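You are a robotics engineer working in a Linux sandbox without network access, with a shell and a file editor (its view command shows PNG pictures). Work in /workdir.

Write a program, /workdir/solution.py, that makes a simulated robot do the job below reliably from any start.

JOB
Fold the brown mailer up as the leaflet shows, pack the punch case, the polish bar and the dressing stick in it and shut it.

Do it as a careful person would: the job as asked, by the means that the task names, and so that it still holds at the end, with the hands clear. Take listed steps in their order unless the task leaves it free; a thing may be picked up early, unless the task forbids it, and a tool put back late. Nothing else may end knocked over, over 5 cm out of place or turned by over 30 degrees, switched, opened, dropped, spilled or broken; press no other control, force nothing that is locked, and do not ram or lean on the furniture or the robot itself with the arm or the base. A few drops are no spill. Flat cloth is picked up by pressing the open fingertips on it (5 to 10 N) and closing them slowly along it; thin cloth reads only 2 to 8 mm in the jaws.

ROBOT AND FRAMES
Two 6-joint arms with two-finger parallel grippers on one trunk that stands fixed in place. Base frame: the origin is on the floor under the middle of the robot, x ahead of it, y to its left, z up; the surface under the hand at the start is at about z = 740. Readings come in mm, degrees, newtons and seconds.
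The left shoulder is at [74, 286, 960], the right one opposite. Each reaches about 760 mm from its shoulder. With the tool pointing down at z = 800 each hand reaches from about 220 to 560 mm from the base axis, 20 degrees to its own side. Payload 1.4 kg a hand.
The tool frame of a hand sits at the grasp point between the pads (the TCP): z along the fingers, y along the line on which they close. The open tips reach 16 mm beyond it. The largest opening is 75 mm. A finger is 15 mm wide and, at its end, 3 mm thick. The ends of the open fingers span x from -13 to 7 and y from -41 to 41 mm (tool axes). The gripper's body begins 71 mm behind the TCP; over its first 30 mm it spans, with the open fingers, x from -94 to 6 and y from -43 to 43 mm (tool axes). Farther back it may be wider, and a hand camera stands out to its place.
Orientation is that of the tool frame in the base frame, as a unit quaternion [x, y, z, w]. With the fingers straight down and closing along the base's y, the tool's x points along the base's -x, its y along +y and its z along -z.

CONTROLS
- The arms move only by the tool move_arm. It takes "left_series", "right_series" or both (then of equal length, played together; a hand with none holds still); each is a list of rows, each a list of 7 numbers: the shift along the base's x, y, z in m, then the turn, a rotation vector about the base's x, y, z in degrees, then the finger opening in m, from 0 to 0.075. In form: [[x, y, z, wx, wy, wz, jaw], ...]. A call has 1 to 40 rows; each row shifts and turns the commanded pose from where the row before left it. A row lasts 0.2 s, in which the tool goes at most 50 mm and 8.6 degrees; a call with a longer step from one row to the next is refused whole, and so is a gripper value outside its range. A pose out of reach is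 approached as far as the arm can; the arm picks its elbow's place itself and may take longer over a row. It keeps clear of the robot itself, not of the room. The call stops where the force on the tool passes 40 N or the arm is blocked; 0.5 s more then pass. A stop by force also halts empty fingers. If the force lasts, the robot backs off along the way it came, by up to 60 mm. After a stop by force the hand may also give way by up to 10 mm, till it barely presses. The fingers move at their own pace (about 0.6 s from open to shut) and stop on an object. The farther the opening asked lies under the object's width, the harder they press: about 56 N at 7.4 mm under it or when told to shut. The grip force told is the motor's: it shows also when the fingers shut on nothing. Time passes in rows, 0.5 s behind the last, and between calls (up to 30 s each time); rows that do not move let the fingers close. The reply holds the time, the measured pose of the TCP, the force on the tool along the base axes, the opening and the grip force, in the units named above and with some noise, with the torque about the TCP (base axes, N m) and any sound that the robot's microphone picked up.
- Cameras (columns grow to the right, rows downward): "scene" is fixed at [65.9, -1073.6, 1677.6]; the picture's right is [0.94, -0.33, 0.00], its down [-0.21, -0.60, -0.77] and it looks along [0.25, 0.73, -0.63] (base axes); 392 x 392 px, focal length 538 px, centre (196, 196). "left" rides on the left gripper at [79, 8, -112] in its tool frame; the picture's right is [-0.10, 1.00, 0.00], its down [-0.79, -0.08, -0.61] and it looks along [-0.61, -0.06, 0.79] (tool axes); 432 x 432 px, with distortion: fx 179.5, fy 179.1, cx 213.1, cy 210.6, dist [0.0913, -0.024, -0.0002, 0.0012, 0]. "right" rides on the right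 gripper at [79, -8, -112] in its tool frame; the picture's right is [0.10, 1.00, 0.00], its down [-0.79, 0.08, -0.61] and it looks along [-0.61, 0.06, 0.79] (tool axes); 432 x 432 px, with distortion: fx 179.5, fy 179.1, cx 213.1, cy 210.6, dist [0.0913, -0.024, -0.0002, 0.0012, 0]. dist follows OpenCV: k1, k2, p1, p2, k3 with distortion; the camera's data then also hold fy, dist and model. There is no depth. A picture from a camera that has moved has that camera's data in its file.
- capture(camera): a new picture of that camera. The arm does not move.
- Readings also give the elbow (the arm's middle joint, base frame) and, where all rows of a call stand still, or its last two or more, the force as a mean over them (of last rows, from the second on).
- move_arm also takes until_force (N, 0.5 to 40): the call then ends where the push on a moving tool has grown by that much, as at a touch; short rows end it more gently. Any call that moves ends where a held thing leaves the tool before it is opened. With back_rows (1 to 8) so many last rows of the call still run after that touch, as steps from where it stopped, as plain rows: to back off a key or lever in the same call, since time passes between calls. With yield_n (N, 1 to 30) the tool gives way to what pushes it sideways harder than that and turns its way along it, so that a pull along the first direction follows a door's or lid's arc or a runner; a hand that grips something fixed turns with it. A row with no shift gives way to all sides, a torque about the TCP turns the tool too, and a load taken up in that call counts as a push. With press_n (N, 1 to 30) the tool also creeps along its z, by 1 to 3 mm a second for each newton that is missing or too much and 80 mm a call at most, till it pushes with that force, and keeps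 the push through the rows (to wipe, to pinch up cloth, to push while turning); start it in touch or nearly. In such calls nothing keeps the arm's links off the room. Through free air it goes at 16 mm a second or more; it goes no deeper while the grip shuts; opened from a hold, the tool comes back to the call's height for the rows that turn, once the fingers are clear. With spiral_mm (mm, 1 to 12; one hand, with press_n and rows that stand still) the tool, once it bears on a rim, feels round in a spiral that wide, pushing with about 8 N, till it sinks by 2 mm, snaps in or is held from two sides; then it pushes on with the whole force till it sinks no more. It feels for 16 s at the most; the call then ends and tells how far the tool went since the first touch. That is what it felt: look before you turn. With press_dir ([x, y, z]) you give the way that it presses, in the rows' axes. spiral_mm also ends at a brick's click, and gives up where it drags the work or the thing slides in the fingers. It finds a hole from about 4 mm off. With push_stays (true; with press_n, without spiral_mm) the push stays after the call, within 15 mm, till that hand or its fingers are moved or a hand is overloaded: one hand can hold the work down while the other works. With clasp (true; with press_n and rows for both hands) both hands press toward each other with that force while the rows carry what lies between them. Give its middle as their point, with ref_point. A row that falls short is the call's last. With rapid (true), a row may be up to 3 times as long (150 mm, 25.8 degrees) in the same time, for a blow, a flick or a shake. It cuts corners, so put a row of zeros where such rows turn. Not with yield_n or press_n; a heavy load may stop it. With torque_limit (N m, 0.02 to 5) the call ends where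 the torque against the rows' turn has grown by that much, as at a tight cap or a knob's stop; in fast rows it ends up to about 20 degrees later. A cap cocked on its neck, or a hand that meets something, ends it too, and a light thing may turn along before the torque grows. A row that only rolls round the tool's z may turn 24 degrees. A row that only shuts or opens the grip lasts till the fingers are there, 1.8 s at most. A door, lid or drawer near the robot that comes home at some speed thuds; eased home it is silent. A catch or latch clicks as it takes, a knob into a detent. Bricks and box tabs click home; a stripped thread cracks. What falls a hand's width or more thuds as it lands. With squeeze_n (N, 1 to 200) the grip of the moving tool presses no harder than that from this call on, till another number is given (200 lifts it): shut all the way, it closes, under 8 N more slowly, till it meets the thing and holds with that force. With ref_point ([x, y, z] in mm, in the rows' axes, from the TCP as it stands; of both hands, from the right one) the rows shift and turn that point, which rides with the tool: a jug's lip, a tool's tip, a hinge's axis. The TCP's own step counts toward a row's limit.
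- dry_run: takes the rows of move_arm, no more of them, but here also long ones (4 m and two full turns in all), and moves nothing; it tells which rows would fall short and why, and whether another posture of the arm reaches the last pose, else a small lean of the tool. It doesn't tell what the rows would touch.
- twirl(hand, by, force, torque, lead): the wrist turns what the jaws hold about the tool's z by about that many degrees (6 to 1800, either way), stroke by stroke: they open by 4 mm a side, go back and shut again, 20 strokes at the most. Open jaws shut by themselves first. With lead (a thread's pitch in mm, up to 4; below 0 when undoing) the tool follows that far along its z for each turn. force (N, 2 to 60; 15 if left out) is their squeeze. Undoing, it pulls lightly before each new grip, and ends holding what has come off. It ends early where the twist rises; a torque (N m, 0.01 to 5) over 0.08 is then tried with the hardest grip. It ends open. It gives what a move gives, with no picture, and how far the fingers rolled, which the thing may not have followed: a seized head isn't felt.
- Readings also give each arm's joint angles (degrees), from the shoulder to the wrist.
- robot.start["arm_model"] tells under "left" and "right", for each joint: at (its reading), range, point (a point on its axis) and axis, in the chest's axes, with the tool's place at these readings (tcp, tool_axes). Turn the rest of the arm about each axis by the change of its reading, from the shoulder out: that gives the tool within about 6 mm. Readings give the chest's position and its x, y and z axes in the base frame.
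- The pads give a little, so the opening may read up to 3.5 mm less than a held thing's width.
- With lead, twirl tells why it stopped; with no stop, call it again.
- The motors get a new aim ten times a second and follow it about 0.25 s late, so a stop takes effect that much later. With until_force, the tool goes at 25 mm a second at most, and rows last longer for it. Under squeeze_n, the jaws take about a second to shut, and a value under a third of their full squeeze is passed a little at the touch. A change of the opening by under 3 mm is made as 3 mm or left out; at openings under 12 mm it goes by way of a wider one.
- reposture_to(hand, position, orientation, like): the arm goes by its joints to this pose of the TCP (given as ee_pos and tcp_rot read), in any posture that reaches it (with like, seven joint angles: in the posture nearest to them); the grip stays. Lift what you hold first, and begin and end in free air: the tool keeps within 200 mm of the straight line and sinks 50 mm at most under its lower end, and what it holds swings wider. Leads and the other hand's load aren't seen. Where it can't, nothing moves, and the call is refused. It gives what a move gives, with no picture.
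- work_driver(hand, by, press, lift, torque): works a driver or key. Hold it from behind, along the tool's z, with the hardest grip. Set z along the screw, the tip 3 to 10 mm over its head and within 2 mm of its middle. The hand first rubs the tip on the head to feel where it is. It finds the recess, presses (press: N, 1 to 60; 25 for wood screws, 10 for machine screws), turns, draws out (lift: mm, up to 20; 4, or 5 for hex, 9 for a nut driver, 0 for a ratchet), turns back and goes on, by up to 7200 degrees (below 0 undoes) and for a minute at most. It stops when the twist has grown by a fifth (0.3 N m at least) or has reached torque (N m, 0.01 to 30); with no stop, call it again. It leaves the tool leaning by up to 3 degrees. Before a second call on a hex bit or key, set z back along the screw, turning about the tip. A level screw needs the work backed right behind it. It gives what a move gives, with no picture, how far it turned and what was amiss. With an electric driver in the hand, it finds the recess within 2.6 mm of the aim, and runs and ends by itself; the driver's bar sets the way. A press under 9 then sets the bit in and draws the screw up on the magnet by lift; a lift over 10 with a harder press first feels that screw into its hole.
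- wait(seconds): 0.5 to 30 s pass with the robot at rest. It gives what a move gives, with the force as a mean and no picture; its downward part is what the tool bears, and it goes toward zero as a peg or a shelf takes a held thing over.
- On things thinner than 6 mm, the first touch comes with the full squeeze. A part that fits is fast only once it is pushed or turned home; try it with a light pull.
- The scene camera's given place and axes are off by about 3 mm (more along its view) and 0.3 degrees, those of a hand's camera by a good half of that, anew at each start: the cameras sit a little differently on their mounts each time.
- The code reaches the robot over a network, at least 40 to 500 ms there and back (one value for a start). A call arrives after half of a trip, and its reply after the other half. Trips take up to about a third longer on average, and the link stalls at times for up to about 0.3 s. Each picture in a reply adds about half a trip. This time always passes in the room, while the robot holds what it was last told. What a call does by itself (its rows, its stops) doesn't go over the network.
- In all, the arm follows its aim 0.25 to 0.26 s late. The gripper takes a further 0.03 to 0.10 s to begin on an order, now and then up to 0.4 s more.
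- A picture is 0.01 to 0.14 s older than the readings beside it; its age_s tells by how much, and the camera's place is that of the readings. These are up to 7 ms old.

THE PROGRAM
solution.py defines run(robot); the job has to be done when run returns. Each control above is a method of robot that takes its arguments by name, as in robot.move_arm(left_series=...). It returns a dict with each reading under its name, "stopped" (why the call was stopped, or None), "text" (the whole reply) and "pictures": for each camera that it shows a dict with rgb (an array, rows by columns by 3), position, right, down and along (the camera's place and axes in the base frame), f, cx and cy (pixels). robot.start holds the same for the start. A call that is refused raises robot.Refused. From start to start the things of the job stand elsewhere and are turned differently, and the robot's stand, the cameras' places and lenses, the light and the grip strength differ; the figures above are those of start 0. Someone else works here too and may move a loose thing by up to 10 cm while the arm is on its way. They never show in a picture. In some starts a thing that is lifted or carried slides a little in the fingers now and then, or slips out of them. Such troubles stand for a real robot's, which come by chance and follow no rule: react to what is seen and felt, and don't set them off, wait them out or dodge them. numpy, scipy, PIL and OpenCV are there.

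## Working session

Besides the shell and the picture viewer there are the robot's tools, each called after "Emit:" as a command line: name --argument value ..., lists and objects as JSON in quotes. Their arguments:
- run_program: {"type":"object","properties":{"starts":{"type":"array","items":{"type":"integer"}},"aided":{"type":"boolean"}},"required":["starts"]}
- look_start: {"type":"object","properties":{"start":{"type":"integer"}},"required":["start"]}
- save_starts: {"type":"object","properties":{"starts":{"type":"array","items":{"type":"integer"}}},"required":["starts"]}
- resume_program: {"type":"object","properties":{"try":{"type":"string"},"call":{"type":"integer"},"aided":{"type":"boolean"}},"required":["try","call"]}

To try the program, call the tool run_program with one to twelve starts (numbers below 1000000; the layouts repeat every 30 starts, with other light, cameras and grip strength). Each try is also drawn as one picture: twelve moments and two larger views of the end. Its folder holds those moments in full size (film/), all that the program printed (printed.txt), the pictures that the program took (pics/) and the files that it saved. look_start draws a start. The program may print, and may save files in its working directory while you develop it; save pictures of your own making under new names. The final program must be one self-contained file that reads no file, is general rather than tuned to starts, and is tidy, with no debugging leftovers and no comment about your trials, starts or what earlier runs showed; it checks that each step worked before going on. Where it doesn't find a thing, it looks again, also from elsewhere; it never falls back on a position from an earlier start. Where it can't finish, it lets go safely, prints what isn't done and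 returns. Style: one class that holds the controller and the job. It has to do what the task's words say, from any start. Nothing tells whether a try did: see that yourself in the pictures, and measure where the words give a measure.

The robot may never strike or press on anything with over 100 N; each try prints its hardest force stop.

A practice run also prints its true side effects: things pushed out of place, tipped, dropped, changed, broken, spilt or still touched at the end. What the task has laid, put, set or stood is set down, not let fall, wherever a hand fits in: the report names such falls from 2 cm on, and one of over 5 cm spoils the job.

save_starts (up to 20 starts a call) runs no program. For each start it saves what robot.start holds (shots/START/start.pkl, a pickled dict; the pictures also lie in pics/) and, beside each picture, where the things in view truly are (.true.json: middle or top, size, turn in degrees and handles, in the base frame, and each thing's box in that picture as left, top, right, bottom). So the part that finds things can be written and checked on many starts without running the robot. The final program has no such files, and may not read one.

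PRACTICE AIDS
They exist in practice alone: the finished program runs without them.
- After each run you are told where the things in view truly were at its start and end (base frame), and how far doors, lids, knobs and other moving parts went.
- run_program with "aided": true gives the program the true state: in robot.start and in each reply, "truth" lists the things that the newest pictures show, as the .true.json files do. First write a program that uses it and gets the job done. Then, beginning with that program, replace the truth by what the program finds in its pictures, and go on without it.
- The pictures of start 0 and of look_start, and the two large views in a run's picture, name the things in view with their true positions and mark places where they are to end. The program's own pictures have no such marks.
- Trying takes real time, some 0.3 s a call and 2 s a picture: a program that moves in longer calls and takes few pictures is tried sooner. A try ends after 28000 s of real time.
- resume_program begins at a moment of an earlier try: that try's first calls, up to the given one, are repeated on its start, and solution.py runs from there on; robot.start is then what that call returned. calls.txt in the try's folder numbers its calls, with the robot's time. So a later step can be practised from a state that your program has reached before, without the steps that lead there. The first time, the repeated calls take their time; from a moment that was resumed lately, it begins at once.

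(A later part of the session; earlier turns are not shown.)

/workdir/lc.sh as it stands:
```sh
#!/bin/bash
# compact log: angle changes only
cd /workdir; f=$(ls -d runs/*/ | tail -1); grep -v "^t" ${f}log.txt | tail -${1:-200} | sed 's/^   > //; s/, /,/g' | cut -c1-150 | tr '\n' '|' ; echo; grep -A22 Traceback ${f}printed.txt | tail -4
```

```bash
cd /workdir && ./lc.sh
```

```text
384  lfe=85.3 rbe=84.1 rfe=83.5 m=[391,3,741,-1,0]|388  bw=81.0 fw=84.0 lbe=81.4|408  riw=8.9|410  riw=30.2 rwt=2.3|410 31 |412  riw=8.8 rwt=-1.5|414 free |424  rbe=87.0 rfe=87.5 riw=20.3 row=79.0 rwt=7.6|424 up |426  riw=17.8 row=83.5 rwt=5.6|429  rbe=92.8 rfe=89.7 riw=33.0 row=90.1 rwt=66.7|429 (75,30,48) |437  rbe=89.2 riw=68.8 row=88.4 rwt=74.7 m=[392,9,741,-1,0]|437 (95,48,54) |440  riw=96.6 rwt=71.0 m=[389,7,741,0,0]|440 (95,72,58) |443  riw=112.3 row=90.0 rwt=66.2 m=[388,3,741,0,0]|443 (90,90,58) |445 sq |447  m=[387,0,752,-1,1]|450  rwt=68.5 m=[379,-4,741,-1,0]|450 down |452  bw=82.6 riw=109.7 rwt=70.4|452 4 |455  riw=105.2 rwt=74.9|455 10 |457  riw=100.7 rwt=79.6|   !! ['heard: click,click']|457 16 |459  bw=87.4 fw=87.4 riw=97.9 rwt=82.5 m=[386,3,744,0,1]|460  m=[386,4,741,0,0]|462 free |489  liw=9.2|491  liw=31.0|491 31 |493  liw=8.3|495 free |505  liw=20.2 low=79.3 lwt=7.1|505 up lfe=88.4|507  lbe=88.8 liw=18.2 low=83.0|510  lfe=90.0 liw=29.3 low=90.3 lwt=76.0|510 (75,30,48) |515  liw=27.2 lwt=78.0|517  liw=43.3 lwt=98.6|517 (95,48,54) |520  liw=64.4 m=[384,-2,741,-1,0]|520 (95,72,58) |523  liw=109.3 lwt=69.3 m=[389,0,741,-1,0]|   !! ['stopped in row 5 (left hand): the held thing left the tool; the commanded pose is now the measured one']|523 (90,90,58) |525  lwt=71.6|525 sq |528  m=[387,9,749,0,1]|530  liw=99.6 lwt=80.7 m=[378,10,741,0,0]|   !! ['heard: click,click']|530 down |532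  liw=97.1 lwt=83.3|532 4 |534  bw=89.0 fw=89.0 liw=89.0 lwt=91.3|534 10 |536 16 |539 22 |
  File "solution.py", line 375, in click
    if not MOCK: raise RuntimeError('no click')
                 ^^^^^^^^^^^^^^^^^^^^^^^^^^^^^^
RuntimeError: no click
```

```bash
cd /workdir && ls && ls dev
```

```text
dev
kin0.py
lc.sh
lg.sh
mk.sh
mont.py
pics
runs
shots
solution.py
start0
v
base.py
base2.py
cal0.py
cal1.py
cal2.py
cal3.py
cal4.py
clear.py
e1.py
e10.py
e11.py
e12.py
e13.py
e14.py
e15.py
e16.py
e17.py
e18.py
e19.py
e2.py
e20.py
e21.py
e22.py
e23.py
e24.py
e25.py
e26.py
e27.py
e28.py
e29.py
e3.py
e30.py
e31.py
e32.py
e33.py
e34.py
e35.py
e36.py
e37.py
e38.py
e39.py
e4.py
e40.py
e5.py
e6.py
e7.py
e8.py
e9.py
f1.py
f2.py
geo.py
lag.py
mock.py
ops.py
ops2.py
ops3.py
tipfit.py
vis0.py
```

```bash
cd /workdir && cat dev/base2.py dev/geo.py
```

```text
import numpy as np, json, cv2, pickle, builtins
from scipy.spatial.transform import Rotation as Rot
np.set_printoptions(precision=1,suppress=True,linewidth=200)
_LOG=None
def print(*a):
    global _LOG
    _LOG=_LOG or open('log.txt','w'); builtins.print(*a,file=_LOG,flush=True)
DOWN=np.diag([-1.,1.,-1.])
SIDE={'left':1,'right':-1}
def rx(a): return Rot.from_euler('x',a,degrees=True).as_matrix()
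def ry(a): return Rot.from_euler('y',a,degrees=True).as_matrix()
def rz(a): return Rot.from_euler('z',a,degrees=True).as_matrix()
def rv(v): return Rot.from_rotvec(v,degrees=True).as_matrix()
def vr(R): return Rot.from_matrix(R).as_rotvec(degrees=True)
LO=np.array([-148,-88,2,-88,2,-118.]); HI=np.array([173,118,175,88,178,118.])
def ik(h,p,R):
    s=SIDE[h]
    W=np.asarray(p,float)-44*R[:,0]-166.3*R[:,2]-[60,300*s,960]
    psi=np.degrees(np.arctan2(W[1],W[0]))
    phi,al,ga=Rot.from_matrix(rz(-psi)@R@DOWN).as_euler('YXZ',degrees=True)
    r=np.hypot(W[0],W[1])-20+74*np.sin(np.radians(phi)); z=W[2]+74*np.cos(np.radians(phi))
    d=np.hypot(r,z); L1,L2=264,252.24
    c=(d*d-L1*L1-L2*L2)/(2*L1*L2)
    if c>1: return None
    e=np.arccos(c)
    q2=np.degrees(np.arctan2(r,z)-np.arctan2(L2*np.sin(e),L1+L2*c))
    q3=np.degrees(e)+13.76
    return np.array([-s*psi,q2,q3,phi+180-q2-q3,90+s*al,s*ga])
def chain(h,q):
    s=SIDE[h]; A=rz(-s*q[0]); o=np.array([60,300*s,960.]); sh=o+A@[20,0,0]; y=A[:,1]
    el=sh+A@ry(q[1])@[0,0,264]; w1=el+A@ry(q[1]+q[2]-13.76)@[0,0,252.24]
    B=A@ry(q[1]+q[2]+q[3]-180); W=w1+B@[0,0,-74]; C=B@rx(s*(q[4]-90)); R=C@rz(s*q[5])@DOWN
    return np.array([o,sh,el,w1,W,W]),np.array([[0,0,-s],y,y,y,s*B[:,0],s*C[:,2]]),W+44*R[:,0]+166.3*R[:,2],R
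def fk(h,q): return chain(h,q)[2:]
def margin(h,p,R):
    q=ik(h,p,R)
    if q is None: return -99
    return min((q-LO).min(),(HI-q).min(),q[2]-20)
CAL27={'left':[0.12,0.45,-0.06,-1.42,-0.36,-1.41,-6.51,1.85,1.66,0.16,-0.35,-0.01],'right':[0.16,0.67,0.3,0.52,1.2,0.41,1.46,0.77,-1.01,-0.04,-0.65,0.01]}
BAND=np.array([.17,.42,.42,.3,.32,.32])
KP=np.array([80,80,80,10,10,10.])
class Dev:
    """poses are (TCP, R) in the mailer frame"""
    def __init__(s,robot,cal=CAL27,c=(372.1,45),yaw=0.7):
        s.r=robot; s.last=robot.start; s.cal={h:np.array(cal[h]) for h in SIDE}
        s.c=np.array([*c,740.]); s.M=rz(yaw); s.A={};s.free=False;s.qc={};s.want={};s.trim={};s.z={};s.w={}
        for h in SIDE: s.reset(h)
        s.jaw={h:s.last[h+'_gripper_width'] for h in SIDE}
    def reset(s,h): s.qc[h]=s.q(h); s.want[h]=s.pose(h); s.trim[h]=np.zeros(6); s.z[h]=np.zeros(6); s.w[h]=np.zeros(6)
    def q(s,h): return ik(h,s.last[h+'_ee_pos'],Rot.from_quat(s.last[h+'_tcp_rot']).as_matrix())
    def pose(s,h):
        e=s.cal[h]; p,R=fk(h,s.q(h)+e[:6]); o=np.array([60,300*SIDE[h],960.]); B=rv(e[9:12])
        return s.M.T@(o+B@(p-o)+e[6:9]-s.c),s.M.T@B@R
    def joints(s,h,p,R):
        e=s.cal[h]; o=np.array([60,300*SIDE[h],960.]); B=rv(e[9:12])
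        q=ik(h,o+B.T@(s.c+s.M@p-e[6:9]-o),B.T@s.M@R)
        if q is None: raise RuntimeError(f'out of reach {h} {p}')
        return q-e[:6]
    def steps(s,h,path,v,w,n=None):
        p0,R0=s.want[h]; out=[]; j=s.jaw[h]; w0=s.w[h]
        for wp in path:
            p,R=wp[:2]; p=p0 if p is None else np.array(p,float); R=R0 if R is None else R; j0=j
            if len(wp)>2 and wp[2] is not None: j=wp[2]
            d=p-p0; r=vr(R@R0.T)
            w1=wp[3] if len(wp)>3 else w0
            k=n or int(max(1,np.ceil(np.linalg.norm(d)/v+np.linalg.norm(r)/w*0),np.ceil(np.linalg.norm(r)/w+np.linalg.norm((w1-w0)[:3])/5)))
            out+=[(p0+d*t/k,rv(r*t/k)@R0,j,w0+(w1-w0)*t/k) for t in range(1,k+1)]
            p0,R0,w0=p,R,w1
        return out
    def rows(s,h,steps):
        out=[]; q0=s.joints(h,*s.want[h]); p0,R0=fk(h,s.qc[h])
        for p,R,j,w in steps:
            q=s.joints(h,p,R); s.z[h]=np.clip(s.z[h]+(q-q0)/0.1,-1,1); q0=q
            pts,ax,tcp,_=chain(h,q); tau=np.cross(ax,(tcp-pts)/1000)@s.M@w[:3]+ax@s.M@w[3:]
            s.qc[h]=q+BAND*s.z[h]+s.trim[h]+np.degrees(tau/KP); p1,R1=fk(h,s.qc[h])
            out.append(np.array([*((p1-p0)/1000),*vr(R1@R0.T),min(j,75)/1000])); p0,R0=p1,R1
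        s.want[h]=(p,R); s.jaw[h]=j; s.w[h]=w
        return out
    def go(s,left=None,right=None,v=35,w=7,n=None,hold=0,quiet=False,**kw):
        st={h:s.steps(h,pa if isinstance(pa,list) else [pa],v,w,n) for h,pa in (('left',left),('right',right)) if pa is not None}
        N=max(map(len,st.values()))+hold
        for h in st: st[h]+=[st[h][-1]]*(N-len(st[h]))
        rows={h:s.rows(h,st[h]) for h in st}; out={h:[] for h in st}
        if MOCK: s.r.plan(s,st)
        for i in range(N):
            k=int(max(max(np.linalg.norm(r[i][:3])/0.048,np.linalg.norm(r[i][3:6])/8.4) for r in rows.values()))+1
            for h in st: out[h]+=[[*(rows[h][i][:6]/k),rows[h][i][6]]]*k
        for i in range(0,len(out[h]),40):
            s.last=s.r.move_arm(**{h+'_series':out[h][i:i+40] for h in st},**kw)
            extra=[l for l in s.last['text'].split('\n') if not l.startswith(('stops so far','left_','right_','chest','time','left joints','right joints'))]
            if s.last['stopped'] or any('out of reach' in l for l in extra):
                for h in SIDE:
                    if h in st or f'({h} hand)' in s.last['text']: s.reset(h)
                break
        if not quiet:
            for h in st: s.show(h)
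        s.delta(s.last)
        if any(extra) or s.last['stopped']: print('   !!',[e[:120] for e in extra])
        if 'out of reach' in s.last['text']:
            s.bad=getattr(s,'bad',0)+1
            if s.bad>2: raise RuntimeError('out of reach')
        return s.last
    def travel(s,**goal):
        paths={}
        for h,g in goal.items():
            paths[h]=[]; a=s.want[h]
            for b in g if isinstance(g,list) else [g]:
                q0,q1=(ik(h,s.c+s.M@x[0],s.M@x[1]) for x in (a,b)); a=b
                n=int(max(abs(q1-q0).max()/7,np.linalg.norm(fk(h,q0)[0]-fk(h,q1)[0])/35))+1
                for t in range(1,n+1):
                    p,R=fk(h,q0+(q1-q0)*t/n); paths[h].append((s.M.T@(p-s.c),s.M.T@R,b[2],np.zeros(6)))
        s.free=True; s.go(**paths,n=1,quiet=True); s.free=False
    def settle(s,*hs,tol=0.8,quiet=True):
        for it in range(4):
            bad=[h for h in hs if np.linalg.norm(s.pose(h)[0]-s.want[h][0])>tol]
            if not bad: break
            for h in bad:
                e=s.joints(h,*s.want[h])-s.q(h); z=np.where(abs(e)>0.06,np.sign(e),s.z[h])
                s.trim[h]+=np.where(z==s.z[h],e,0); s.z[h]=z
            s.go(**{h:(None,None) for h in bad},hold=1,quiet=quiet is not False)
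        if quiet:
            for h in hs: s.show(h,f'settled {it}')
    def show(s,h,tag=''):
        p,R=s.pose(h); c,C=s.want[h]
        print(f"t{s.last['time']} {h[0]} tip{p+16*R[:,2]} err{p-c} {vr(R@C.T)} F{s.last[h+'_force']} jaw {s.last[h+'_gripper_width']} {tag}")
    def snap(s,cam): return s.r.capture(camera=cam)
    def delta(s,r,tag=None):
        T={t['name'].replace('brown mailer ',''):t for t in r.get('truth',[])}; m=T.get('brown mailer'); old=s.__dict__.setdefault('seen',{})
        new={''.join(w[0] for w in n.split()):t['now'] for n,t in sorted(T.items()) if 'now' in t}
        ch={k:v for k,v in new.items() if abs(v-old.get(k,0))>1.5}; old.update(ch)
        if m and np.abs(np.r_[m['centre'],m['yaw']*2,m['tilt']*2]-old.get('m',0)).max()>2.5: old['m']=np.r_[m['centre'],m['yaw']*2,m['tilt']*2]; ch['m']=[int(v) for v in (*m['centre'],m['yaw']+90,m['tilt'])]
        if ch or tag: print(f"   > {s.last['time']:.0f}",tag or '',' '.join(f'{k}={v}' for k,v in ch.items()))
        return T
    def angles(s,cam='scene',tag=''): return s.delta(s.r.capture(camera=cam) if cam else s.last,str(tag))
def at(p,R=np.eye(3),jaw=None,f=(0,0,16),push=(),M=(0,0,0)):
    R=R@DOWN; w=np.r_[0,0,0,M].astype(float)
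    for F,pt in push: w+=np.r_[F,np.cross(R@pt/1000,F)]
    return (np.array(p,float)-R@f,R,jaw,w)
def track(d,T):
    m=T.get('brown mailer')
    if m is None: return
    c=np.array(m['centre'][:2]+[740.]); M=rz(m['yaw']+90)
    for h in SIDE:
        p,R=d.want[h]; d.want[h]=(M.T@(d.M@p+d.c-c),M.T@d.M@R)
    d.c,d.M=c,M
MOCK=False
def _mir(pts): return pts+[(x,-y) for x,y in pts[::-1]]
PANELS={'base':(None,None,None,_mir([(-59,98),(59,98)])),
 'fw':('base',(-59,0),(0,1),_mir([(-121.5,0.01),(-124.4,7.1),(-131.5,10),(-131.5,95),(-59,95)])),
 'bw':('base',(59,0),(0,-1),_mir([(59,95),(131.7,95)])),
 'lid':('bw',(131.7,0),(0,-1),_mir([(131.7,87.3),(246.7,87.3)])),
 'tuck':('lid',(246.7,0),(0,-1),_mir([(246.7,85),(290,83),(305,78),(311,70),(313,60)]))}
_ear=[(130,95),(127.5,125),(113.5,150.3),(65,150.3),(61.5,146.5),(61.5,95)]
_wing=[(133.5,87.3),(135.5,100),(140,110),(147,120),(157,131),(170,143),(181,152),(216,152),(238,87.3)]
for _n,_s in (('l',1),('r',-1)):
    _f=lambda pts,k=1:[(k*x,_s*y) for x,y in pts]
    PANELS[_n+'fe']=('fw',(0,_s*95),(_s,0),_f(_ear,-1)); PANELS[_n+'be']=('bw',(0,_s*95),(_s,0),_f(_ear))
    PANELS[_n+'wing']=('lid',(0,_s*87.3),(_s,0),_f(_wing))
    PANELS[_n+'ow']=('base',(0,_s*98),(_s,0),_f([(-59.7,98),(-59.7,171.3),(59.7,171.3),(59.7,98)]))
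    PANELS[_n+'wt']=(_n+'ow',(0,_s*171.3),(_s,0),_f([(-57,171.3),(-57,178.2),(57,178.2),(57,171.3)]))
    PANELS[_n+'iw']=(_n+'wt',(0,_s*178.2),(_s,0),_f([(-56,178.2),(-54.3,249.3),(-41,249.3),(-41,253),(-21,253),(-21,249.3),(21,249.3),(21,253),(41,253),(41,249.3),(54.3,249.3),(56,178.2)]))
def frame(n,A):
    """(R,t): flat blank coordinates -> mailer frame"""
    par,pt,ax,_=PANELS[n]
    if par is None: return np.eye(3),np.zeros(3)
    R0,t0=frame(par,A); o=np.array([*pt,1.5]); R=rv(np.array([*ax,0.])*A.get(n,0))
    return R0@R,R0@(o-R@o)+t0
def spot(n,A,p): R,t=frame(n,A); return R@np.array([*p,1.5][:3],float)+t
def face(n,A,p,az,flip=1,j=None,F=(0,0,0),M=(0,0,0),at_=None,tilt=0):
    """face grip: tip at flat point p, hand lying toward azimuth az (flat), tilt lifts it off the panel's plane"""
    R,t=frame(n,A); Q=rz(az)@ry(-tilt); z=-Q[:,0]; y=flip*Q[:,2]; T=R@np.c_[np.cross(y,z),y,z]; tip=spot(n,A,p); tcp=tip-T@[-1,0,16]
    F=np.array(F,float); pt=tip if at_ is None else at_
    return (tcp,T,j,np.r_[F,np.array(M)+np.cross((pt-tcp)/1000,F)])
```

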